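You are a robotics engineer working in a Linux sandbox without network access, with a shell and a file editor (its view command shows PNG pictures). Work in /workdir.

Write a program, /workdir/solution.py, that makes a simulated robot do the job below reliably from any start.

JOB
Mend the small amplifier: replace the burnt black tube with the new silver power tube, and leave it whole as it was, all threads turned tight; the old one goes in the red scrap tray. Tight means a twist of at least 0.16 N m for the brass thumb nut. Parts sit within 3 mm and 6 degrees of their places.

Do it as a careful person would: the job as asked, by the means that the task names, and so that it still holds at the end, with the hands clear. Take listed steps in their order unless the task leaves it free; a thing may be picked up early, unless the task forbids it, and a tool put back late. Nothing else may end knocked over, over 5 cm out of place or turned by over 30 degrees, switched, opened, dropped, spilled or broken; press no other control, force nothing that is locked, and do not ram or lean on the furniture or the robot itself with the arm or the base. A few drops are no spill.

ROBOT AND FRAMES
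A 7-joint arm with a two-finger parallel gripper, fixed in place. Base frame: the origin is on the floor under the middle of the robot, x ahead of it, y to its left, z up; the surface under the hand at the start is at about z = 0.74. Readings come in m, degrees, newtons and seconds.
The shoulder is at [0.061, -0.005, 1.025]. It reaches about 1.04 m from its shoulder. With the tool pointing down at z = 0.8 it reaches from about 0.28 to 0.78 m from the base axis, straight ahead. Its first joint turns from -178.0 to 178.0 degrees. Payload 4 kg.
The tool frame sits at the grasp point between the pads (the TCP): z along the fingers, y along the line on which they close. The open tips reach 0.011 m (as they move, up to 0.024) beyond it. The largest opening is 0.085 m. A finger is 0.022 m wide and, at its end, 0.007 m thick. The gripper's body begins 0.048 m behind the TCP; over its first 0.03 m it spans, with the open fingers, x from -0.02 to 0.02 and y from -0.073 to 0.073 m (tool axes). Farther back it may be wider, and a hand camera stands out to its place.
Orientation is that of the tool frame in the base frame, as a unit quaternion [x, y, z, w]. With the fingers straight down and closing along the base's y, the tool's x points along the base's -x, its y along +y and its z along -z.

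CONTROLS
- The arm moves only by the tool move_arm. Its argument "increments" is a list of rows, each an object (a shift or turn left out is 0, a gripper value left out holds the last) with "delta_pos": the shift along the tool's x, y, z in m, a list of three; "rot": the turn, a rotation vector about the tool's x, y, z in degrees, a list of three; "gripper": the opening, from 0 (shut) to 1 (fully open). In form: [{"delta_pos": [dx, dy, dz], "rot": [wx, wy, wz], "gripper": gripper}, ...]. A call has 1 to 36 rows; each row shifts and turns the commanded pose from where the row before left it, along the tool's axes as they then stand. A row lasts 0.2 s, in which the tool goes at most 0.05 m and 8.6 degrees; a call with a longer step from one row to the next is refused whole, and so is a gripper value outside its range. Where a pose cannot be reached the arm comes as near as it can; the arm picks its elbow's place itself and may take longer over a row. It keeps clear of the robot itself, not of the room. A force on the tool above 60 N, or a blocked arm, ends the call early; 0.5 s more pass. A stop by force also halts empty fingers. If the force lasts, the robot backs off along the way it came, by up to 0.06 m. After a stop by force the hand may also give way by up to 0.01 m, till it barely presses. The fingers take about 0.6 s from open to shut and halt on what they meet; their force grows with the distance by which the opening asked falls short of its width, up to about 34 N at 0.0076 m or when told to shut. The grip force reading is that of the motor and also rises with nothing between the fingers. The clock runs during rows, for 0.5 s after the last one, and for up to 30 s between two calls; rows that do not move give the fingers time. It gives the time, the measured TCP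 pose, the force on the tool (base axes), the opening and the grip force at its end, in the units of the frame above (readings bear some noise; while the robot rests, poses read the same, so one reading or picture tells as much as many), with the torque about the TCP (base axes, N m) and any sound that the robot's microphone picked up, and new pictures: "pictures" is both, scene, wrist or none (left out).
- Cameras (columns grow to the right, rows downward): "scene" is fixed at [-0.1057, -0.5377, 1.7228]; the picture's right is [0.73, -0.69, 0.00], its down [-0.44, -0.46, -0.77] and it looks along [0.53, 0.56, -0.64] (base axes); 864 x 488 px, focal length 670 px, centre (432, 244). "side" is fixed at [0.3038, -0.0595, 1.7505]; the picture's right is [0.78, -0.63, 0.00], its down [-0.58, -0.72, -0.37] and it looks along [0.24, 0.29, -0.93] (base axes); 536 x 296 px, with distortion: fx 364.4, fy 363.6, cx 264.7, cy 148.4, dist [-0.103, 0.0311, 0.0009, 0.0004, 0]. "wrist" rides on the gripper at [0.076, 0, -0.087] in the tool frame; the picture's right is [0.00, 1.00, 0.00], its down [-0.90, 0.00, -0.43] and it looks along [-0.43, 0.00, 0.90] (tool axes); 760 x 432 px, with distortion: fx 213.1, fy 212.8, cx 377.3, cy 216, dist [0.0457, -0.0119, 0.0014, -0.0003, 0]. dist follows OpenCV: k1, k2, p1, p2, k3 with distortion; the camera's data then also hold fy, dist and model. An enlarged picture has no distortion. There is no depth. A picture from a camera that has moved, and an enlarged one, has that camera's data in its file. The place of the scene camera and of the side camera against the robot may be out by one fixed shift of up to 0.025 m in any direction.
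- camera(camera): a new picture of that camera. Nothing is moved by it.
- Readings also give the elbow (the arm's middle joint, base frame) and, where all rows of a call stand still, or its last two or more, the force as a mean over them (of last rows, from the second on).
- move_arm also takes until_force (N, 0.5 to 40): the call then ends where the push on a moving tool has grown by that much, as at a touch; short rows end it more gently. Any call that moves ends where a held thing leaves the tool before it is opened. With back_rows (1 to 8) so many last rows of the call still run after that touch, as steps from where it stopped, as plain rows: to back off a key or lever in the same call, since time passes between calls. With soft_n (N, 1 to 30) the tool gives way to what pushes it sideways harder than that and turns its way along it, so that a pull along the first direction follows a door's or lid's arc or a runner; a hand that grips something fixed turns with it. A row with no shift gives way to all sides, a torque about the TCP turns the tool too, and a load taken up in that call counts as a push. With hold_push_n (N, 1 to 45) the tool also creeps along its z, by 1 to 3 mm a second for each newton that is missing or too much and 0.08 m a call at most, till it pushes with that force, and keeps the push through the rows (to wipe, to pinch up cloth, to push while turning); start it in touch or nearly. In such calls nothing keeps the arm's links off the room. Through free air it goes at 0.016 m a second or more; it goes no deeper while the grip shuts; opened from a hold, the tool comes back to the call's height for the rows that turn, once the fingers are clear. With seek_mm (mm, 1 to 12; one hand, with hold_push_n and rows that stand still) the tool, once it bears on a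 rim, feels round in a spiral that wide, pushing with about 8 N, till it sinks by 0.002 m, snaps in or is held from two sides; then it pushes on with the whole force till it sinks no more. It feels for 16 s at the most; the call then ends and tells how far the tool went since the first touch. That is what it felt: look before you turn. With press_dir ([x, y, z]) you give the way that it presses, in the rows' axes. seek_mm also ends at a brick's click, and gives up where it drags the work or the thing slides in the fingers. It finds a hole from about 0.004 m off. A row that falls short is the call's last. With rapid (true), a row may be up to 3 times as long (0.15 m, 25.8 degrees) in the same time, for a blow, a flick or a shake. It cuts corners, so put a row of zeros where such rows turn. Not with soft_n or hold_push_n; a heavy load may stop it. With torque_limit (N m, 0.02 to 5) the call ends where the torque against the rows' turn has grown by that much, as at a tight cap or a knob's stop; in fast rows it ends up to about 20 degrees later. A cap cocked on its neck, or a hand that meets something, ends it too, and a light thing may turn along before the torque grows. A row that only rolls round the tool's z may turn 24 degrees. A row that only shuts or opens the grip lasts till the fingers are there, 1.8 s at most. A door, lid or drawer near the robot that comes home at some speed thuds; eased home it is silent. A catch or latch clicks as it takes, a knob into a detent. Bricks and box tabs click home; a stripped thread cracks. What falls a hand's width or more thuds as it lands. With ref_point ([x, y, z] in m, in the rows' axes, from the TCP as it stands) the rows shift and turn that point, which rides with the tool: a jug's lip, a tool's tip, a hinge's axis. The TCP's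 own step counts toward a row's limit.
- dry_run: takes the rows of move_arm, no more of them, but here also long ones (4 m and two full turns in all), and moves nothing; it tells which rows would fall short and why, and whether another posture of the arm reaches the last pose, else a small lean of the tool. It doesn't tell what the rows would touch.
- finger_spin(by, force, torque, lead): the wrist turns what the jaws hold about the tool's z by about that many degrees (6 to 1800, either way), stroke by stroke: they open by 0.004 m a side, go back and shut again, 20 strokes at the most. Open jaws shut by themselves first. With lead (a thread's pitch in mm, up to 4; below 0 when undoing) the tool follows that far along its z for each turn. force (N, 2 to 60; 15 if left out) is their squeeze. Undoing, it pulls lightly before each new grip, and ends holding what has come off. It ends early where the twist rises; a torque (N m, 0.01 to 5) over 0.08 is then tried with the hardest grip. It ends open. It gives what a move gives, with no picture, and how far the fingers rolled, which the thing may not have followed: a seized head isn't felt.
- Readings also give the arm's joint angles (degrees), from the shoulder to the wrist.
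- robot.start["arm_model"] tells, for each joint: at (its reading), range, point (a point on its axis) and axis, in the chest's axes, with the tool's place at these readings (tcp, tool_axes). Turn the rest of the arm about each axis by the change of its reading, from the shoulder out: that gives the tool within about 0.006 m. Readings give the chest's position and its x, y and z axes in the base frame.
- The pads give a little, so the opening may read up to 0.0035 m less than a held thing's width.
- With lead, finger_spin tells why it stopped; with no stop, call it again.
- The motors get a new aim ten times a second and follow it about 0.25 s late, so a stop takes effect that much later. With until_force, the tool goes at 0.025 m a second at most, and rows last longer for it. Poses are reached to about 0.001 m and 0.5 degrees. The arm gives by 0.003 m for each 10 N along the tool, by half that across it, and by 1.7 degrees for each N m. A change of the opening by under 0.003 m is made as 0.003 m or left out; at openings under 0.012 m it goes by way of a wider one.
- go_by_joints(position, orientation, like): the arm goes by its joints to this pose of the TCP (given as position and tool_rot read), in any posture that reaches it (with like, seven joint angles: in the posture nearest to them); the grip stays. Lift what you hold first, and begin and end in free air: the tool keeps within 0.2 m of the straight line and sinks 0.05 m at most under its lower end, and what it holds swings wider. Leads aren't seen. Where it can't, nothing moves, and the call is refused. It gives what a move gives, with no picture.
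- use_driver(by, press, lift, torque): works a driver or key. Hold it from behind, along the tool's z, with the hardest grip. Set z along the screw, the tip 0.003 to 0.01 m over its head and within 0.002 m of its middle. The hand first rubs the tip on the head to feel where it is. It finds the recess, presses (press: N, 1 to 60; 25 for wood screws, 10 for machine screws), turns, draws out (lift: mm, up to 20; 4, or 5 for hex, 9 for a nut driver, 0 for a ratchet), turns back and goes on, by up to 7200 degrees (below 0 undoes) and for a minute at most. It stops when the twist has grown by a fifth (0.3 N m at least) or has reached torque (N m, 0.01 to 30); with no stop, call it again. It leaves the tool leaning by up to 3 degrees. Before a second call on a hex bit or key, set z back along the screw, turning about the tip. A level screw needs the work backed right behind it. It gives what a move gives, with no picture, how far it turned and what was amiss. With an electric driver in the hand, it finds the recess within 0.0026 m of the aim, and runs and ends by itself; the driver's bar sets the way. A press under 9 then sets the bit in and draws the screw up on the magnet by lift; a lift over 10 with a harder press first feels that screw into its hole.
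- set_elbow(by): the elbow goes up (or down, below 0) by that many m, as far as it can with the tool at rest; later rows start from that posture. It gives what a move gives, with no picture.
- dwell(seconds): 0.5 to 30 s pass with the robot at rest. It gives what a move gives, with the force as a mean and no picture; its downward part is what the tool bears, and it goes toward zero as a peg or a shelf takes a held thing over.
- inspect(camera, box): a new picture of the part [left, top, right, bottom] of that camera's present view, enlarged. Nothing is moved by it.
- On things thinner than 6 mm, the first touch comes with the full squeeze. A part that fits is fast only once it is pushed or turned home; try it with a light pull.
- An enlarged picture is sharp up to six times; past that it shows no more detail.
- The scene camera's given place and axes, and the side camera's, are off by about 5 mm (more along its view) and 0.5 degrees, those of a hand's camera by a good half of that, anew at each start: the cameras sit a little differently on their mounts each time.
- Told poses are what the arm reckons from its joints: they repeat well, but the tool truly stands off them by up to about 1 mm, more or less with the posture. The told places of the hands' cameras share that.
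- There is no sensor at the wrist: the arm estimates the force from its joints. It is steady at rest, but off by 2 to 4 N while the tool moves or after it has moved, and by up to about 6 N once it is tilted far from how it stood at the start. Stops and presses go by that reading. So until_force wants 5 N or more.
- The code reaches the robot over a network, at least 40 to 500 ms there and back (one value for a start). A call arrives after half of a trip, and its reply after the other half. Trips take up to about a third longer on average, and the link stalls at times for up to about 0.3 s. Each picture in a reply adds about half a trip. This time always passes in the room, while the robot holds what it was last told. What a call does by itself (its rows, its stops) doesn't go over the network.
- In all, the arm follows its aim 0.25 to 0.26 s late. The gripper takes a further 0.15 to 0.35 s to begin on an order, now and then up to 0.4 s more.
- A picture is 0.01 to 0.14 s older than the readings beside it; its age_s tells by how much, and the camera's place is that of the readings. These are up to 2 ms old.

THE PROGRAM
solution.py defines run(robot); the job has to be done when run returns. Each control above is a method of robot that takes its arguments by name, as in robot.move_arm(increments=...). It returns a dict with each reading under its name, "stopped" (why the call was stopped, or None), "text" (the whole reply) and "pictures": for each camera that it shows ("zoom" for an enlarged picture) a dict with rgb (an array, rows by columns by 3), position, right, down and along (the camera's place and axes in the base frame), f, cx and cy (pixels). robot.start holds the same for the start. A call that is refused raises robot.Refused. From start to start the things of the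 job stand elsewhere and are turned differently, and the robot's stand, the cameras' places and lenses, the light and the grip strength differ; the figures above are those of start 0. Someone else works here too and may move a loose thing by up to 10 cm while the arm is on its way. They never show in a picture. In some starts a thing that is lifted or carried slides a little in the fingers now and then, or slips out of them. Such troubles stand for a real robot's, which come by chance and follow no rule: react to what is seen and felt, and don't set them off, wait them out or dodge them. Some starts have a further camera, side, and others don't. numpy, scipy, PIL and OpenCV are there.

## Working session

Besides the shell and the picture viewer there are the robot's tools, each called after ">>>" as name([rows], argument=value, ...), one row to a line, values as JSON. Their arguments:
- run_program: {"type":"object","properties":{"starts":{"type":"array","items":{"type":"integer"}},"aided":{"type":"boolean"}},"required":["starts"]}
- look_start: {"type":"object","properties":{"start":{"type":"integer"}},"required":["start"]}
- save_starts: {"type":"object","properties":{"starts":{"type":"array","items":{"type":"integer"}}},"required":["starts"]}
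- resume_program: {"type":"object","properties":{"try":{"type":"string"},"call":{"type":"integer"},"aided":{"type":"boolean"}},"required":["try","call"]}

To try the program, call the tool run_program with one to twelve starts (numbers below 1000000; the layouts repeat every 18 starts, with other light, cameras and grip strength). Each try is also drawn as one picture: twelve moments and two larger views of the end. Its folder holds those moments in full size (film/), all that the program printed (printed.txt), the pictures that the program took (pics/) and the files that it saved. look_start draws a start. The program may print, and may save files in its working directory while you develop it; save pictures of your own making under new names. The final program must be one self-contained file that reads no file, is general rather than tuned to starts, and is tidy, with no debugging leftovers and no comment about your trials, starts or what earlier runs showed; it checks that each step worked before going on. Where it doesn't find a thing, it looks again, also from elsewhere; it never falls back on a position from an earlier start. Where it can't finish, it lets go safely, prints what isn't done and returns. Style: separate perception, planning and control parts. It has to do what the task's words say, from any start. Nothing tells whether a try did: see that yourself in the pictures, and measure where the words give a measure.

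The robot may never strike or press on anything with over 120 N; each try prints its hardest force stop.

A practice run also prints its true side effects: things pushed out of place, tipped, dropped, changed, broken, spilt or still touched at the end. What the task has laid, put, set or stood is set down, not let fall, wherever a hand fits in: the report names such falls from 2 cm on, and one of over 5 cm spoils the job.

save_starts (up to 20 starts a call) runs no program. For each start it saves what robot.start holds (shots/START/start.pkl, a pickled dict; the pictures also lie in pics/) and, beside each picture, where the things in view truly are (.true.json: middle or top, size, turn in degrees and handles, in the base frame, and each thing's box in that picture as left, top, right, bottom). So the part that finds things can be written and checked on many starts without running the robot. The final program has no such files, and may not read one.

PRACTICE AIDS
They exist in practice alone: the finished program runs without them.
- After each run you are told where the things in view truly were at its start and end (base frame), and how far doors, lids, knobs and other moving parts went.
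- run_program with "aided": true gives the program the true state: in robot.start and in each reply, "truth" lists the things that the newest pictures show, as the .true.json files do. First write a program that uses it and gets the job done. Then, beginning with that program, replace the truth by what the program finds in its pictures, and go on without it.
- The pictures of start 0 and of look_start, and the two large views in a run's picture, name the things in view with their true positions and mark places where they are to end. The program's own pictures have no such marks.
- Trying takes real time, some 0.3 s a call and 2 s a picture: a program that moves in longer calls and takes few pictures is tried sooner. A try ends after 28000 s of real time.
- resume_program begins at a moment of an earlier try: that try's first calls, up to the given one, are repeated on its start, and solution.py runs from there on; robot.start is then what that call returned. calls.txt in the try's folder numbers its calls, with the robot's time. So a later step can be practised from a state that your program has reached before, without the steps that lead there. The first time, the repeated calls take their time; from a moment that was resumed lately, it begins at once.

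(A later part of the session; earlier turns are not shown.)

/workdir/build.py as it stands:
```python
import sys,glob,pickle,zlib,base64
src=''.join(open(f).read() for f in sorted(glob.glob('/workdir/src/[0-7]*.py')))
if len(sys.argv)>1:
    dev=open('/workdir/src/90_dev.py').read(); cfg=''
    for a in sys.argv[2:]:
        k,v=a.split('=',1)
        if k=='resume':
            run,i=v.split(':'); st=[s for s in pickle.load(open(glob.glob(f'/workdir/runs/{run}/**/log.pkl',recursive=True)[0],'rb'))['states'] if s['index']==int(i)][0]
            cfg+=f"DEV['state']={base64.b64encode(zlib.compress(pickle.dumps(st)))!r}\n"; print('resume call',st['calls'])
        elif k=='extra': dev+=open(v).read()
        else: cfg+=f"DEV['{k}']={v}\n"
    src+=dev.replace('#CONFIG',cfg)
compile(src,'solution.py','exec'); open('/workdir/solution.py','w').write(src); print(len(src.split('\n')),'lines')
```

```bash
cd /workdir && python3 build.py && awk 'length>120' solution.py | wc -l && python3 -m pyflakes solution.py 2>&1 | head; cp solution.py tmp/final_C.py; diff tmp/final_B.py solution.py
```

```text
1870 lines
0
python3.13: No module named pyflakes
642a643
>         self.cramped = []       # poses in which it left the hand no room for the grasp that was needed
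696c697
<         """Joint angles for a pose, or None if it is out of easy reach; spare is more room for the wrist's joints."""
---
>         """Joint angles for a pose, or None if it is out of easy reach; spare is more room for elbow and wrist."""
710c711
<                 return joints if (room > (5, 5, 5, 5, 20 + spare, 5, 20 + spare)).all() else None
---
>                 return joints if (room > (5, 5, 5, 5 + spare / 3, 20 + spare, 5, 20 + spare)).all() else None
716,717c717,718
<     front, back = hand_parts(opening)
<     return np.vstack([prism(*part, 0.007) for part in front] + [prism(*part, 0.02) for part in back])
---
>     """Points all over the hand, so close together that a stud cannot pass between them."""
>     return np.vstack([prism(*part, 0.007) for parts in hand_parts(opening) for part in parts])
923a925,926
>             if any(way_between(thing.shape, pose, cramped) < 0.03 for cramped in thing.cramped):
>                 continue
1463,1464c1466,1469
<             if self.held is not thing and self.take_if_room(thing, grasps):
<                 return
---
>             if self.held is not thing:
>                 if self.take_if_room(thing, grasps):
>                     return
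>                 thing.cramped.append(thing.pose)
```

>>> run_program(starts=[95,97,98,99,91,105,86,88,89])

```text
start 95: the program ran to its end; ended at 940 s after 470 calls; force stops 0; side effects: none; picture: runs/036_start95/film.png
truly, at the start (base frame, m): tube cage middle [0.43, 0.324, 0.843], turned -45.0 degrees; silver power tube middle [0.393, 0.205, 0.763], turned 48.0 degrees; brass thumb nut middle [0.389, 0.365, 0.895], turned -45.0 degrees; brass thumb nut middle [0.471, 0.283, 0.895], turned -45.0 degrees; scrap top [0.588, 0.189, 0.751], turned -169.0 degrees; amplifier chassis middle [0.446, 0.34, 0.823], turned -45.0 degrees; blue job board middle [0.43, 0.31, 0.75], turned -45.0 degrees; red scrap tray middle [0.588, 0.189, 0.762], turned -169.0 degrees; amplifier leaflet middle [0.627, 0.508, 0.873], turned -45.0 degrees; fretboard oil bottle middle [0.2, 0.518, 0.78], turned -45.0 degrees
truly, at the end (base frame, m): tube cage middle [0.429, 0.325, 0.843], turned -45.0 degrees; silver power tube middle [0.448, 0.306, 0.84], turned -35.0 degrees; brass thumb nut middle [0.388, 0.365, 0.895], turned -35.0 degrees; brass thumb nut middle [0.47, 0.283, 0.895], turned -39.0 degrees; burnt black tube middle [0.587, 0.187, 0.766], turned -86.0 degrees; scrap top [0.588, 0.189, 0.751], turned -169.0 degrees; amplifier chassis middle [0.445, 0.34, 0.823], turned -45.0 degrees; blue job board middle [0.43, 0.31, 0.75], turned -45.0 degrees; red scrap tray middle [0.588, 0.189, 0.762], turned -169.0 degrees; fretboard oil bottle middle [0.2, 0.518, 0.78], turned -45.0 degrees; fret wax bottle middle [0.147, 0.465, 0.766], turned -45.0 degrees; amplifier leaflet middle [0.627, 0.508, 0.873], turned -45.0 degrees; string cleaner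 bottle middle [0.249, 0.568, 0.782], turned -45.0 degrees
The amplifier is mended.

start 97: the program ran to its end; ended at 1060 s after 465 calls; force stops 0; side effects: none; picture: runs/036_start97/film.png
truly, at the start (base frame, m): tube cage middle [0.583, -0.125, 0.843], turned -90.0 degrees; silver power tube middle [0.468, -0.174, 0.763], turned 153.0 degrees; brass thumb nut middle [0.583, -0.067, 0.895], turned -90.0 degrees; brass thumb nut middle [0.583, -0.183, 0.895], turned -90.0 degrees; scrap top [0.587, -0.298, 0.751], turned 0.0 degrees
truly, at the end (base frame, m): tube cage middle [0.584, -0.124, 0.843], turned -90.0 degrees; silver power tube middle [0.583, -0.151, 0.84], turned -120.0 degrees; brass thumb nut middle [0.583, -0.067, 0.895], turned -93.0 degrees; brass thumb nut middle [0.583, -0.183, 0.895], turned -81.0 degrees; burnt black tube middle [0.586, -0.291, 0.767], turned 95.0 degrees; scrap top [0.587, -0.298, 0.751], turned 0.0 degrees; amplifier chassis middle [0.606, -0.125, 0.823], turned -90.0 degrees; blue job board middle [0.573, -0.135, 0.75], turned -90.0 degrees; red scrap tray middle [0.587, -0.298, 0.762], turned 0.0 degrees; fretboard oil bottle middle [0.558, 0.175, 0.78], turned -90.0 degrees; fret wax bottle middle [0.483, 0.175, 0.766], turned -90.0 degrees; amplifier leaflet middle [0.853, -0.135, 0.873], turned -90.0 degrees; string cleaner bottle middle [0.628, 0.175, 0.782], turned -90.0 degrees
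tighten the right nut: the load slipped out of the fingers
The amplifier is mended.

start 98: the program ran to its end; ended at 888 s after 456 calls; force stops 0; side effects: none; picture: runs/036_start98/film.png
truly, at the start (base frame, m): tube cage middle [0.583, -0.125, 0.843], turned -90.0 degrees; silver power tube middle [0.458, -0.285, 0.763], turned 28.0 degrees; brass thumb nut middle [0.583, -0.067, 0.895], turned -90.0 degrees; brass thumb nut middle [0.583, -0.183, 0.895], turned -90.0 degrees; scrap top [0.643, -0.335, 0.751], turned -90.0 degrees
truly, at the end (base frame, m): tube cage middle [0.584, -0.125, 0.843], turned -90.0 degrees; silver power tube middle [0.583, -0.151, 0.84], turned -105.0 degrees; brass thumb nut middle [0.583, -0.067, 0.895], turned -82.0 degrees; brass thumb nut middle [0.583, -0.183, 0.895], turned -80.0 degrees; burnt black tube middle [0.652, -0.338, 0.767], turned 4.0 degrees; scrap top [0.643, -0.335, 0.751], turned -90.0 degrees; amplifier chassis middle [0.605, -0.125, 0.823], turned -90.0 degrees; blue job board middle [0.573, -0.135, 0.75], turned -90.0 degrees; red scrap tray middle [0.643, -0.335, 0.762], turned -90.0 degrees; fretboard oil bottle middle [0.558, 0.175, 0.78], turned -90.0 degrees; fret wax bottle middle [0.483, 0.175, 0.766], turned -90.0 degrees; amplifier leaflet middle [0.853, -0.135, 0.873], turned -90.0 degrees; string cleaner bottle middle [0.628, 0.175, 0.782], turned -90.0 degrees
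The amplifier is mended.

start 99: the program ran to its end; ended at 1055 s after 460 calls; force stops 0; side effects: none; picture: runs/036_start99/film.png
truly, at the start (base frame, m): tube cage middle [0.633, 0.075, 0.843], turned -90.0 degrees; silver power tube middle [0.496, 0.055, 0.763], turned -10.0 degrees; brass thumb nut middle [0.633, 0.133, 0.895], turned -90.0 degrees; brass thumb nut middle [0.633, 0.017, 0.895], turned -90.0 degrees; scrap top [0.693, -0.135, 0.751], turned -90.0 degrees
truly, at the end (base frame, m): tube cage middle [0.633, 0.075, 0.843], turned -90.0 degrees; silver power tube middle [0.633, 0.049, 0.84], turned -61.0 degrees; brass thumb nut middle [0.633, 0.133, 0.895], turned -80.0 degrees; brass thumb nut middle [0.633, 0.017, 0.895], turned -82.0 degrees; burnt black tube middle [0.699, -0.136, 0.767], turned -5.0 degrees; scrap top [0.693, -0.135, 0.751], turned -90.0 degrees; amplifier chassis middle [0.656, 0.075, 0.823], turned -90.0 degrees; blue job board middle [0.623, 0.065, 0.75], turned -90.0 degrees; red scrap tray middle [0.693, -0.135, 0.762], turned -90.0 degrees; fretboard oil bottle middle [0.608, 0.375, 0.78], turned -90.0 degrees; fret wax bottle middle [0.533, 0.375, 0.766], turned -90.0 degrees; amplifier leaflet middle [0.903, 0.065, 0.873], turned -90.0 degrees; string cleaner bottle middle [0.678, 0.375, 0.782], turned -90.0 degrees
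The amplifier is mended.

start 91: the program ran to its end; ended at 938 s after 461 calls; force stops 0; side effects: none; picture: runs/036_start91/film.png
truly, at the start (base frame, m): tube cage middle [0.571, 0.395, 0.843], turned -45.0 degrees; silver power tube middle [0.692, 0.183, 0.763], turned -141.0 degrees; brass thumb nut middle [0.53, 0.436, 0.895], turned -45.0 degrees; brass thumb nut middle [0.612, 0.354, 0.895], turned -45.0 degrees; scrap top [0.762, 0.289, 0.751], turned -45.0 degrees
truly, at the end (base frame, m): tube cage middle [0.57, 0.396, 0.843], turned -46.0 degrees; silver power tube middle [0.589, 0.377, 0.84], turned -30.0 degrees; brass thumb nut middle [0.53, 0.436, 0.895], turned -41.0 degrees; brass thumb nut middle [0.612, 0.354, 0.895], turned -47.0 degrees; burnt black tube middle [0.76, 0.291, 0.767], turned 51.0 degrees; scrap top [0.762, 0.289, 0.751], turned -45.0 degrees; amplifier chassis middle [0.587, 0.411, 0.823], turned -45.0 degrees; blue job board middle [0.571, 0.381, 0.75], turned -45.0 degrees; red scrap tray middle [0.762, 0.289, 0.762], turned -45.0 degrees; fretboard oil bottle middle [0.341, 0.589, 0.78], turned -45.0 degrees; fret wax bottle middle [0.288, 0.536, 0.766], turned -45.0 degrees; amplifier leaflet middle [0.769, 0.579, 0.873], turned -45.0 degrees; string cleaner bottle middle [0.391, 0.639, 0.782], turned -45.0 degrees
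The amplifier is mended.

start 105: the program ran to its end; ended at 878 s after 461 calls; force stops 0; side effects: none; picture: runs/036_start105/film.png
truly, at the start (base frame, m): tube cage middle [0.683, 0.025, 0.843], turned -90.0 degrees; silver power tube middle [0.661, -0.19, 0.763], turned -49.0 degrees; brass thumb nut middle [0.683, 0.083, 0.895], turned -90.0 degrees; brass thumb nut middle [0.683, -0.033, 0.895], turned -90.0 degrees; scrap top [0.743, -0.185, 0.751], turned -90.0 degrees
truly, at the end (base frame, m): tube cage middle [0.683, 0.025, 0.843], turned -90.0 degrees; silver power tube middle [0.683, -0.001, 0.84], turned -95.0 degrees; brass thumb nut middle [0.683, 0.083, 0.895], turned -80.0 degrees; brass thumb nut middle [0.683, -0.033, 0.895], turned -88.0 degrees; burnt black tube middle [0.744, -0.187, 0.767], turned 24.0 degrees; scrap top [0.743, -0.185, 0.751], turned -90.0 degrees; amplifier chassis middle [0.705, 0.025, 0.823], turned -90.0 degrees; blue job board middle [0.673, 0.015, 0.75], turned -90.0 degrees; red scrap tray middle [0.743, -0.185, 0.762], turned -90.0 degrees; fretboard oil bottle middle [0.658, 0.325, 0.78], turned -90.0 degrees; fret wax bottle middle [0.583, 0.325, 0.766], turned -90.0 degrees; amplifier leaflet middle [0.953, 0.015, 0.873], turned -90.0 degrees; string cleaner bottle middle [0.728, 0.325, 0.782], turned -90.0 degrees
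The amplifier is mended.

start 86: the program ran to its end; ended at 988 s after 480 calls; force stops 0; side effects: none; picture: runs/036_start86/film.png
truly, at the start (base frame, m): tube cage middle [0.501, -0.465, 0.843], turned -135.0 degrees; silver power tube middle [0.265, -0.477, 0.762], turned -4.0 degrees; brass thumb nut middle [0.542, -0.424, 0.895], turned -135.0 degrees; brass thumb nut middle [0.46, -0.506, 0.895], turned -135.0 degrees; scrap top [0.336, -0.63, 0.751], turned -125.0 degrees
truly, at the end (base frame, m): tube cage middle [0.501, -0.464, 0.843], turned -135.0 degrees; silver power tube middle [0.483, -0.484, 0.84], turned -129.0 degrees; brass thumb nut middle [0.542, -0.424, 0.895], turned -124.0 degrees; brass thumb nut middle [0.46, -0.506, 0.895], turned -127.0 degrees; burnt black tube middle [0.336, -0.628, 0.766], turned -28.0 degrees; scrap top [0.336, -0.63, 0.751], turned -125.0 degrees; amplifier chassis middle [0.517, -0.481, 0.823], turned -135.0 degrees; blue job board middle [0.487, -0.466, 0.75], turned -135.0 degrees; red scrap tray middle [0.336, -0.63, 0.762], turned -125.0 degrees; fretboard oil bottle middle [0.695, -0.235, 0.78], turned -135.0 degrees; fret wax bottle middle [0.642, -0.182, 0.766], turned -135.0 degrees; amplifier leaflet middle [0.684, -0.663, 0.873], turned -135.0 degrees; string cleaner bottle middle [0.745, -0.285, 0.782], turned -135.0 degrees
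The amplifier is mended.

start 88: the program ran to its end; ended at 882 s after 453 calls; force stops 0; side effects: none; picture: runs/036_start88/film.png
truly, at the start (base frame, m): tube cage middle [0.633, -0.025, 0.843], turned -90.0 degrees; silver power tube middle [0.472, -0.224, 0.763], turned 117.0 degrees; brass thumb nut middle [0.633, 0.033, 0.895], turned -90.0 degrees; brass thumb nut middle [0.633, -0.083, 0.895], turned -90.0 degrees; scrap top [0.633, -0.258, 0.751], turned -34.0 degrees
truly, at the end (base frame, m): tube cage middle [0.634, -0.025, 0.843], turned -90.0 degrees; silver power tube middle [0.633, -0.051, 0.84], turned -110.0 degrees; brass thumb nut middle [0.633, 0.033, 0.895], turned -81.0 degrees; brass thumb nut middle [0.633, -0.083, 0.895], turned -84.0 degrees; burnt black tube middle [0.629, -0.259, 0.766], turned -131.0 degrees; scrap top [0.633, -0.258, 0.751], turned -34.0 degrees; amplifier chassis middle [0.656, -0.025, 0.823], turned -90.0 degrees; blue job board middle [0.623, -0.035, 0.75], turned -90.0 degrees; red scrap tray middle [0.633, -0.258, 0.762], turned -34.0 degrees; fretboard oil bottle middle [0.608, 0.275, 0.78], turned -90.0 degrees; fret wax bottle middle [0.533, 0.275, 0.766], turned -90.0 degrees; amplifier leaflet middle [0.903, -0.035, 0.873], turned -90.0 degrees; string cleaner bottle middle [0.678, 0.275, 0.782], turned -90.0 degrees
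The amplifier is mended.

start 89: the program ran to its end; ended at 935 s after 459 calls; force stops 0; side effects: none; picture: runs/036_start89/film.png
truly, at the start (base frame, m): tube cage middle [0.633, 0.075, 0.843], turned -90.0 degrees; silver power tube middle [0.532, 0.059, 0.763], turned -46.0 degrees; brass thumb nut middle [0.633, 0.133, 0.895], turned -90.0 degrees; brass thumb nut middle [0.633, 0.017, 0.895], turned -90.0 degrees; scrap top [0.625, -0.141, 0.751], turned 91.0 degrees; wooden care kit middle [0.598, -0.35, 0.755], turned -90.0 degrees; red scrap tray middle [0.625, -0.141, 0.762], turned 91.0 degrees
truly, at the end (base frame, m): tube cage middle [0.634, 0.074, 0.843], turned -90.0 degrees; silver power tube middle [0.633, 0.049, 0.84], turned -59.0 degrees; brass thumb nut middle [0.633, 0.133, 0.895], turned -79.0 degrees; brass thumb nut middle [0.633, 0.017, 0.895], turned -84.0 degrees; burnt black tube middle [0.625, -0.139, 0.767], turned 136.0 degrees; scrap top [0.625, -0.141, 0.751], turned 91.0 degrees; amplifier chassis middle [0.655, 0.075, 0.823], turned -90.0 degrees; blue job board middle [0.623, 0.065, 0.75], turned -90.0 degrees; red scrap tray middle [0.625, -0.141, 0.762], turned 91.0 degrees; fretboard oil bottle middle [0.608, 0.375, 0.78], turned -90.0 degrees; fret wax bottle middle [0.533, 0.375, 0.766], turned -90.0 degrees; amplifier leaflet middle [0.903, 0.065, 0.873], turned -90.0 degrees; string cleaner bottle middle [0.678, 0.375, 0.782], turned -90.0 degrees
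The amplifier is mended.
```

View /workdir/runs/036_start97/film.png

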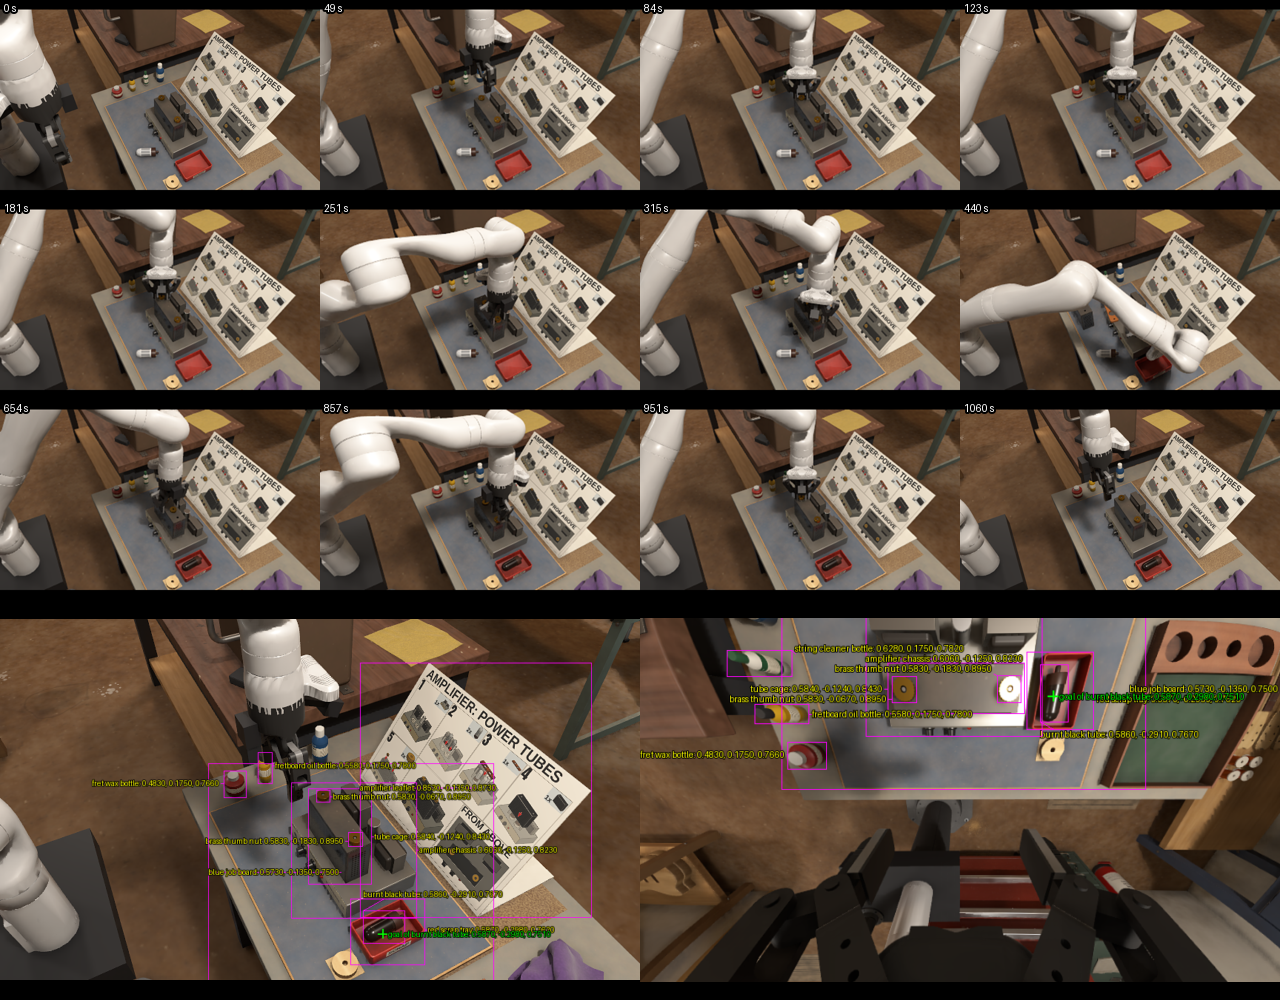

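>>> run_program(starts=[90,92,93,94,96,100,101,102,103])

```text
start 90: the program ran to its end; ended at 906 s after 463 calls; force stops 0; side effects: none; picture: runs/037_start90/film.png
truly, at the start (base frame, m): tube cage middle [0.583, 0.225, 0.843], turned -90.0 degrees; silver power tube middle [0.455, -0.024, 0.763], turned 160.0 degrees; brass thumb nut middle [0.583, 0.283, 0.895], turned -90.0 degrees; brass thumb nut middle [0.583, 0.167, 0.895], turned -90.0 degrees; scrap top [0.443, 0.16, 0.751], turned 134.0 degrees; red scrap tray middle [0.443, 0.16, 0.762], turned 134.0 degrees
truly, at the end (base frame, m): tube cage middle [0.583, 0.224, 0.843], turned -91.0 degrees; silver power tube middle [0.583, 0.199, 0.84], turned 164.0 degrees; brass thumb nut middle [0.583, 0.283, 0.895], turned -86.0 degrees; brass thumb nut middle [0.583, 0.167, 0.895], turned -79.0 degrees; burnt black tube middle [0.447, 0.166, 0.767], turned 49.0 degrees; scrap top [0.443, 0.16, 0.751], turned 134.0 degrees; amplifier chassis middle [0.605, 0.225, 0.823], turned -90.0 degrees; red scrap tray middle [0.443, 0.16, 0.762], turned 134.0 degrees; blue job board middle [0.573, 0.215, 0.75], turned -90.0 degrees; fretboard oil bottle middle [0.558, 0.525, 0.78], turned -90.0 degrees; fret wax bottle middle [0.483, 0.525, 0.766], turned -90.0 degrees; amplifier leaflet middle [0.853, 0.215, 0.873], turned -90.0 degrees; string cleaner bottle middle [0.628, 0.525, 0.782], turned -90.0 degrees
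The amplifier is mended.

start 92: the program ran to its end; ended at 883 s after 463 calls; force stops 0; side effects: none; picture: runs/037_start92/film.png
truly, at the start (base frame, m): tube cage middle [0.633, 0.025, 0.843], turned -90.0 degrees; silver power tube middle [0.506, -0.151, 0.762], turned 155.0 degrees; brass thumb nut middle [0.633, 0.083, 0.895], turned -90.0 degrees; brass thumb nut middle [0.633, -0.033, 0.895], turned -90.0 degrees; scrap top [0.62, -0.2, 0.752], turned 109.0 degrees
truly, at the end (base frame, m): tube cage middle [0.633, 0.025, 0.843], turned -90.0 degrees; silver power tube middle [0.633, -0.001, 0.84], turned -104.0 degrees; brass thumb nut middle [0.633, 0.083, 0.895], turned -75.0 degrees; brass thumb nut middle [0.633, -0.033, 0.895], turned -86.0 degrees; burnt black tube middle [0.638, -0.188, 0.766], turned 18.0 degrees; scrap top [0.621, -0.2, 0.752], turned 109.0 degrees; amplifier chassis middle [0.655, 0.025, 0.823], turned -90.0 degrees; blue job board middle [0.623, 0.015, 0.75], turned -90.0 degrees; red scrap tray middle [0.621, -0.2, 0.763], turned 109.0 degrees; fretboard oil bottle middle [0.608, 0.325, 0.78], turned -90.0 degrees; fret wax bottle middle [0.533, 0.325, 0.766], turned -90.0 degrees; amplifier leaflet middle [0.903, 0.015, 0.873], turned -90.0 degrees; string cleaner bottle middle [0.678, 0.325, 0.782], turned -90.0 degrees
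The amplifier is mended.

start 93: the program ran to its end; ended at 865 s after 453 calls; force stops 0; side effects: none; picture: runs/037_start93/film.png
truly, at the start (base frame, m): tube cage middle [0.465, 0.359, 0.843], turned -45.0 degrees; silver power tube middle [0.435, 0.152, 0.761], turned -36.0 degrees; brass thumb nut middle [0.424, 0.4, 0.895], turned -45.0 degrees; brass thumb nut middle [0.506, 0.318, 0.895], turned -45.0 degrees; scrap top [0.656, 0.253, 0.751], turned -45.0 degrees; fret wax bottle middle [0.182, 0.501, 0.766], turned -45.0 degrees; fretboard oil bottle middle [0.235, 0.554, 0.78], turned -45.0 degrees; amplifier chassis middle [0.481, 0.375, 0.823], turned -45.0 degrees; string cleaner bottle middle [0.285, 0.603, 0.782], turned -45.0 degrees
truly, at the end (base frame, m): tube cage middle [0.465, 0.359, 0.843], turned -45.0 degrees; silver power tube middle [0.483, 0.341, 0.84], turned -31.0 degrees; brass thumb nut middle [0.423, 0.4, 0.895], turned -35.0 degrees; brass thumb nut middle [0.505, 0.318, 0.895], turned -38.0 degrees; burnt black tube middle [0.671, 0.265, 0.766], turned 45.0 degrees; scrap top [0.656, 0.253, 0.751], turned -45.0 degrees; amplifier chassis middle [0.48, 0.375, 0.823], turned -45.0 degrees; blue job board middle [0.465, 0.345, 0.75], turned -45.0 degrees; red scrap tray middle [0.656, 0.253, 0.762], turned -45.0 degrees; fretboard oil bottle middle [0.235, 0.554, 0.78], turned -45.0 degrees; fret wax bottle middle [0.182, 0.501, 0.766], turned -45.0 degrees; amplifier leaflet middle [0.663, 0.543, 0.873], turned -45.0 degrees; string cleaner bottle middle [0.285, 0.603, 0.782], turned -45.0 degrees
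The amplifier is mended.

start 94: the program ran to its end; ended at 860 s after 441 calls; force stops 0; side effects: none; picture: runs/037_start94/film.png
truly, at the start (base frame, m): tube cage middle [0.536, -0.43, 0.843], turned -135.0 degrees; silver power tube middle [0.441, -0.352, 0.763], turned -123.0 degrees; brass thumb nut middle [0.577, -0.389, 0.895], turned -135.0 degrees; brass thumb nut middle [0.495, -0.471, 0.895], turned -135.0 degrees; scrap top [0.349, -0.581, 0.751], turned 29.0 degrees; fret wax bottle middle [0.677, -0.147, 0.766], turned -135.0 degrees; fretboard oil bottle middle [0.73, -0.2, 0.78], turned -135.0 degrees; amplifier chassis middle [0.552, -0.446, 0.823], turned -135.0 degrees
truly, at the end (base frame, m): tube cage middle [0.537, -0.429, 0.843], turned -135.0 degrees; silver power tube middle [0.518, -0.448, 0.84], turned -115.0 degrees; brass thumb nut middle [0.577, -0.388, 0.895], turned -118.0 degrees; brass thumb nut middle [0.495, -0.47, 0.895], turned -134.0 degrees; burnt black tube middle [0.352, -0.582, 0.766], turned -55.0 degrees; scrap top [0.35, -0.581, 0.751], turned 29.0 degrees; amplifier chassis middle [0.552, -0.445, 0.823], turned -135.0 degrees; blue job board middle [0.522, -0.43, 0.75], turned -135.0 degrees; red scrap tray middle [0.35, -0.581, 0.762], turned 29.0 degrees; fretboard oil bottle middle [0.73, -0.2, 0.78], turned -135.0 degrees; fret wax bottle middle [0.677, -0.147, 0.766], turned -135.0 degrees; amplifier leaflet middle [0.72, -0.628, 0.873], turned -135.0 degrees; string cleaner bottle middle [0.78, -0.249, 0.782], turned -135.0 degrees
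The amplifier is mended.

start 96: the program ran to its end; ended at 867 s after 453 calls; force stops 0; side effects: none; picture: runs/037_start96/film.png
truly, at the start (base frame, m): tube cage middle [0.533, -0.125, 0.843], turned -90.0 degrees; silver power tube middle [0.365, -0.324, 0.763], turned 78.0 degrees; brass thumb nut middle [0.533, -0.067, 0.895], turned -90.0 degrees; brass thumb nut middle [0.533, -0.183, 0.895], turned -90.0 degrees; scrap top [0.593, -0.335, 0.751], turned -90.0 degrees
truly, at the end (base frame, m): tube cage middle [0.534, -0.126, 0.843], turned -90.0 degrees; silver power tube middle [0.533, -0.151, 0.84], turned -70.0 degrees; brass thumb nut middle [0.533, -0.067, 0.895], turned -79.0 degrees; brass thumb nut middle [0.533, -0.183, 0.895], turned -74.0 degrees; burnt black tube middle [0.59, -0.338, 0.766], turned 173.0 degrees; scrap top [0.593, -0.335, 0.751], turned -90.0 degrees; amplifier chassis middle [0.555, -0.125, 0.823], turned -90.0 degrees; blue job board middle [0.523, -0.135, 0.75], turned -90.0 degrees; red scrap tray middle [0.593, -0.335, 0.762], turned -90.0 degrees; fretboard oil bottle middle [0.508, 0.175, 0.78], turned -90.0 degrees; fret wax bottle middle [0.433, 0.175, 0.766], turned -90.0 degrees; amplifier leaflet middle [0.803, -0.135, 0.873], turned -90.0 degrees; string cleaner bottle middle [0.578, 0.175, 0.782], turned -90.0 degrees
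The amplifier is mended.

start 100: the program ran to its end; ended at 917 s after 450 calls; force stops 0; side effects: none; picture: runs/037_start100/film.png
truly, at the start (base frame, m): tube cage middle [0.633, -0.025, 0.843], turned -90.0 degrees; silver power tube middle [0.525, -0.28, 0.763], turned -49.0 degrees; brass thumb nut middle [0.633, 0.033, 0.895], turned -90.0 degrees; brass thumb nut middle [0.633, -0.083, 0.895], turned -90.0 degrees; scrap top [0.483, -0.091, 0.751], turned 96.0 degrees; red scrap tray middle [0.483, -0.091, 0.762], turned 96.0 degrees
truly, at the end (base frame, m): tube cage middle [0.633, -0.025, 0.843], turned -90.0 degrees; silver power tube middle [0.633, -0.051, 0.84], turned -73.0 degrees; brass thumb nut middle [0.633, 0.033, 0.895], turned -79.0 degrees; brass thumb nut middle [0.633, -0.083, 0.895], turned -89.0 degrees; burnt black tube middle [0.479, -0.089, 0.766], turned 179.0 degrees; scrap top [0.483, -0.091, 0.751], turned 96.0 degrees; amplifier chassis middle [0.655, -0.025, 0.823], turned -90.0 degrees; red scrap tray middle [0.483, -0.091, 0.762], turned 96.0 degrees; blue job board middle [0.623, -0.035, 0.75], turned -90.0 degrees; fretboard oil bottle middle [0.608, 0.275, 0.78], turned -90.0 degrees; fret wax bottle middle [0.533, 0.275, 0.766], turned -90.0 degrees; amplifier leaflet middle [0.903, -0.035, 0.873], turned -90.0 degrees; string cleaner bottle middle [0.678, 0.275, 0.782], turned -90.0 degrees
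The amplifier is mended.

start 101: the program ran to its end; ended at 973 s after 453 calls; force stops 0; side effects: none; picture: runs/037_start101/film.png
truly, at the start (base frame, m): tube cage middle [0.359, -0.465, 0.843], turned -135.0 degrees; silver power tube middle [0.108, -0.56, 0.763], turned -99.0 degrees; brass thumb nut middle [0.4, -0.424, 0.895], turned -135.0 degrees; brass thumb nut middle [0.318, -0.506, 0.895], turned -135.0 degrees; scrap top [0.241, -0.612, 0.751], turned -46.0 degrees; fret wax bottle middle [0.501, -0.182, 0.766], turned -135.0 degrees; fretboard oil bottle middle [0.554, -0.235, 0.78], turned -135.0 degrees; string cleaner bottle middle [0.603, -0.285, 0.782], turned -135.0 degrees; guitar polish bottle middle [0.656, -0.338, 0.79], turned -135.0 degrees; black foam pad middle [0.775, -0.108, 0.851]; amplifier chassis middle [0.375, -0.481, 0.823], turned -135.0 degrees
truly, at the end (base frame, m): tube cage middle [0.359, -0.466, 0.843], turned -135.0 degrees; silver power tube middle [0.341, -0.484, 0.84], turned -155.0 degrees; brass thumb nut middle [0.4, -0.424, 0.895], turned -129.0 degrees; brass thumb nut middle [0.318, -0.506, 0.895], turned -122.0 degrees; burnt black tube middle [0.238, -0.612, 0.766], turned -143.0 degrees; scrap top [0.241, -0.612, 0.751], turned -46.0 degrees; amplifier chassis middle [0.375, -0.481, 0.823], turned -135.0 degrees; blue job board middle [0.345, -0.466, 0.75], turned -135.0 degrees; red scrap tray middle [0.241, -0.612, 0.762], turned -46.0 degrees; fretboard oil bottle middle [0.554, -0.235, 0.78], turned -135.0 degrees; fret wax bottle middle [0.501, -0.182, 0.766], turned -135.0 degrees; amplifier leaflet middle [0.527, -0.68, 0.873], turned -135.0 degrees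; string cleaner bottle middle [0.603, -0.285, 0.782], turned -135.0 degrees
The amplifier is mended.

start 102: the program ran to its end; ended at 974 s after 454 calls; force stops 0; side effects: none; picture: runs/037_start102/film.png
truly, at the start (base frame, m): tube cage middle [0.533, -0.025, 0.843], turned -90.0 degrees; silver power tube middle [0.388, -0.213, 0.762], turned 124.0 degrees; brass thumb nut middle [0.533, 0.033, 0.895], turned -90.0 degrees; brass thumb nut middle [0.533, -0.083, 0.895], turned -90.0 degrees; scrap top [0.502, -0.243, 0.752], turned -136.0 degrees; red scrap tray middle [0.502, -0.243, 0.763], turned -136.0 degrees; wooden care kit middle [0.498, -0.45, 0.755], turned -90.0 degrees
truly, at the end (base frame, m): tube cage middle [0.532, -0.023, 0.843], turned -89.0 degrees; silver power tube middle [0.532, -0.05, 0.84], turned -105.0 degrees; brass thumb nut middle [0.533, 0.034, 0.895], turned -79.0 degrees; brass thumb nut middle [0.532, -0.082, 0.895], turned -83.0 degrees; burnt black tube middle [0.518, -0.256, 0.767], turned -47.0 degrees; scrap top [0.503, -0.244, 0.752], turned -136.0 degrees; amplifier chassis middle [0.555, -0.024, 0.823], turned -90.0 degrees; blue job board middle [0.523, -0.034, 0.75], turned -90.0 degrees; red scrap tray middle [0.503, -0.244, 0.763], turned -136.0 degrees; fretboard oil bottle middle [0.508, 0.275, 0.78], turned -90.0 degrees; fret wax bottle middle [0.433, 0.275, 0.766], turned -90.0 degrees; amplifier leaflet middle [0.803, -0.035, 0.873], turned -90.0 degrees; string cleaner bottle middle [0.578, 0.275, 0.782], turned -90.0 degrees
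The amplifier is mended.

start 103: the program ran to its end; ended at 956 s after 457 calls; force stops 0; side effects: none; picture: runs/037_start103/film.png
truly, at the start (base frame, m): tube cage middle [0.465, -0.501, 0.843], turned -135.0 degrees; silver power tube middle [0.3, -0.529, 0.763], turned -60.0 degrees; brass thumb nut middle [0.506, -0.46, 0.895], turned -135.0 degrees; brass thumb nut middle [0.424, -0.542, 0.895], turned -135.0 degrees; scrap top [0.262, -0.666, 0.751], turned 133.0 degrees
truly, at the end (base frame, m): tube cage middle [0.466, -0.501, 0.843], turned -135.0 degrees; silver power tube middle [0.447, -0.519, 0.84], turned -122.0 degrees; brass thumb nut middle [0.506, -0.46, 0.895], turned -130.0 degrees; brass thumb nut middle [0.424, -0.542, 0.895], turned -122.0 degrees; burnt black tube middle [0.26, -0.664, 0.766], turned 49.0 degrees; scrap top [0.262, -0.666, 0.751], turned 133.0 degrees; amplifier chassis middle [0.481, -0.517, 0.823], turned -135.0 degrees; blue job board middle [0.451, -0.501, 0.75], turned -135.0 degrees; red scrap tray middle [0.262, -0.666, 0.762], turned 133.0 degrees; fretboard oil bottle middle [0.66, -0.271, 0.78], turned -135.0 degrees; fret wax bottle middle [0.607, -0.218, 0.766], turned -135.0 degrees; amplifier leaflet middle [0.649, -0.698, 0.873], turned -135.0 degrees; string cleaner bottle middle [0.709, -0.32, 0.782], turned -135.0 degrees
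The amplifier is mended.
```

```bash
cd /workdir && ls runs/037_start90/pics | grep zoom.png | tr '\n' ' ' | cut -c1-1500; python3 - <<'EOF'
import glob,cv2,numpy as np
fs=sorted(glob.glob('/workdir/runs/037_start90/pics/*_zoom.png'))
sel=fs[len(fs)*36//100:len(fs)*36//100+20]
ims=[]
for f in sel:
    im=cv2.resize(cv2.imread(f),(380,216)); cv2.putText(im,f.split('/')[-1][:3],(4,16),0,0.55,(0,255,255),2); ims.append(im)
while len(ims)%4: ims.append(ims[0]*0)
cv2.imwrite('/workdir/tmp/a.png',np.vstack([np.hstack(ims[i:i+4]) for i in range(0,len(ims),4)]))
EOF
```

```text
004_zoom.png 007_zoom.png 009_zoom.png 012_zoom.png 014_zoom.png 017_zoom.png 019_zoom.png 022_zoom.png 024_zoom.png 027_zoom.png 035_zoom.png 038_zoom.png 045_zoom.png 117_zoom.png 124_zoom.png 190_zoom.png 196_zoom.png 198_zoom.png 206_zoom.png 208_zoom.png 215_zoom.png 217_zoom.png 219_zoom.png 227_zoom.png 229_zoom.png 235_zoom.png 245_zoom.png 246_zoom.png 248_zoom.png 256_zoom.png 258_zoom.png 260_zoom.png 262_zoom.png 265_zoom.png 272_zoom.png 274_zoom.png 290_zoom.png 298_zoom.png 300_zoom.png 301_zoom.png 303_zoom.png 306_zoom.png 315_zoom.png 317_zoom.png 321_zoom.png 328_zoom.png 330_zoom.png 331_zoom.png 333_zoom.png 336_zoom.png 342_zoom.png 344_zoom.png 347_zoom.png 350_zoom.png 357_zoom.png 359_zoom.png 364_zoom.png 368_zoom.png 420_zoom.png 431_zoom.png 434_zoom.png 441_zoom.png 443_zoom.png 449_zoom.png 452_zoom.png 503_zoom.png 
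```

View /workdir/tmp/a.png

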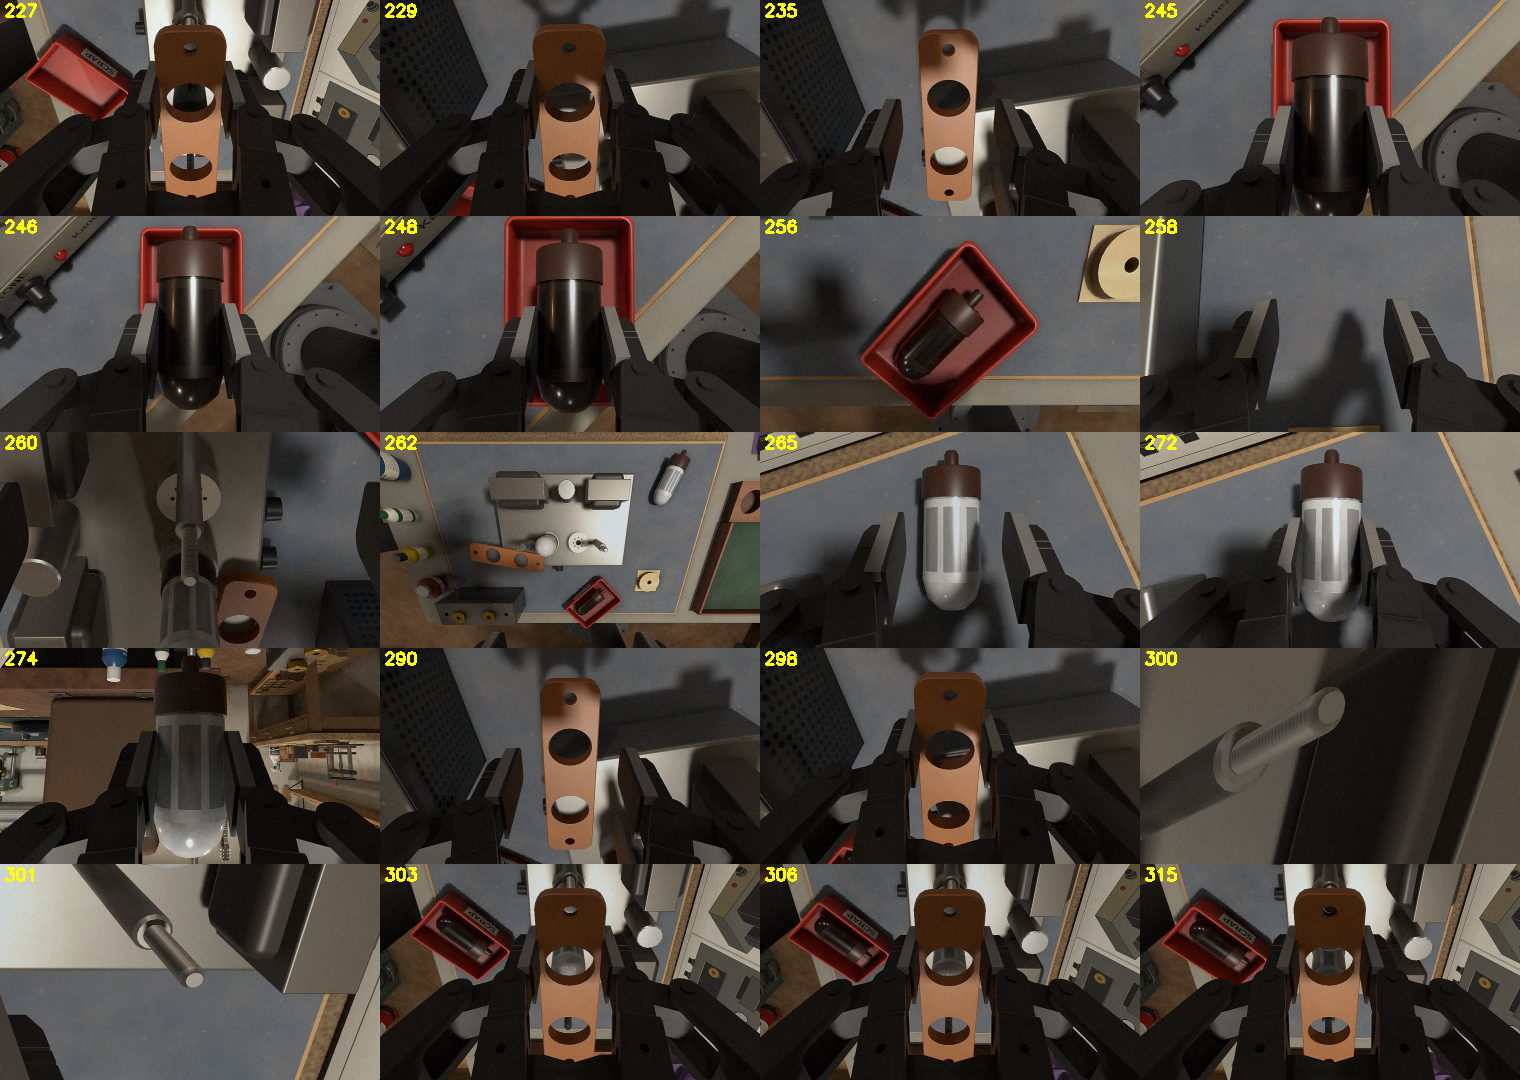

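```bash
cd /workdir && cmp solution.py runs/037_start103/solution.py && cmp solution.py runs/036_start95/solution.py && echo same-as-run; grep -nE "open\(|pickle|truth|imwrite|imread|DEV|TODO|trial|start [0-9]" solution.py; grep -n "print(" solution.py; sed -n 1,22p solution.py; cat runs/03[67]_start*/printed.txt | sort | uniq -c
```

```text
same-as-run
1846:                print(f'{title}: {trouble}')
1863:                print('Not done: ' + '; '.join(title for title, _ in steps[index:]))
1865:        print('The amplifier is mended.')
"""Replace the burnt tube of the small amplifier.

The nuts come off and are laid on the cage, the cage goes onto the board and the keeper bar onto the
edge of the chassis. The black tube goes into the scrap tray, the silver one into its socket, and the
rest goes back on in reverse order.

Lengths are in metres and angles in degrees. A pose is a 4 x 4 matrix. The amplifier's own frame
lies on the board under the middle of the cage: x to its back, y to its left, z up.
"""
import functools
import itertools
from typing import NamedTuple

import cv2
import numpy as np
from scipy.optimize import least_squares
from scipy.spatial.transform import Rotation

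# ======================================================================================
# Dimensions
# ======================================================================================

     18 The amplifier is mended.
      1 tighten the right nut: the load slipped out of the fingers
```

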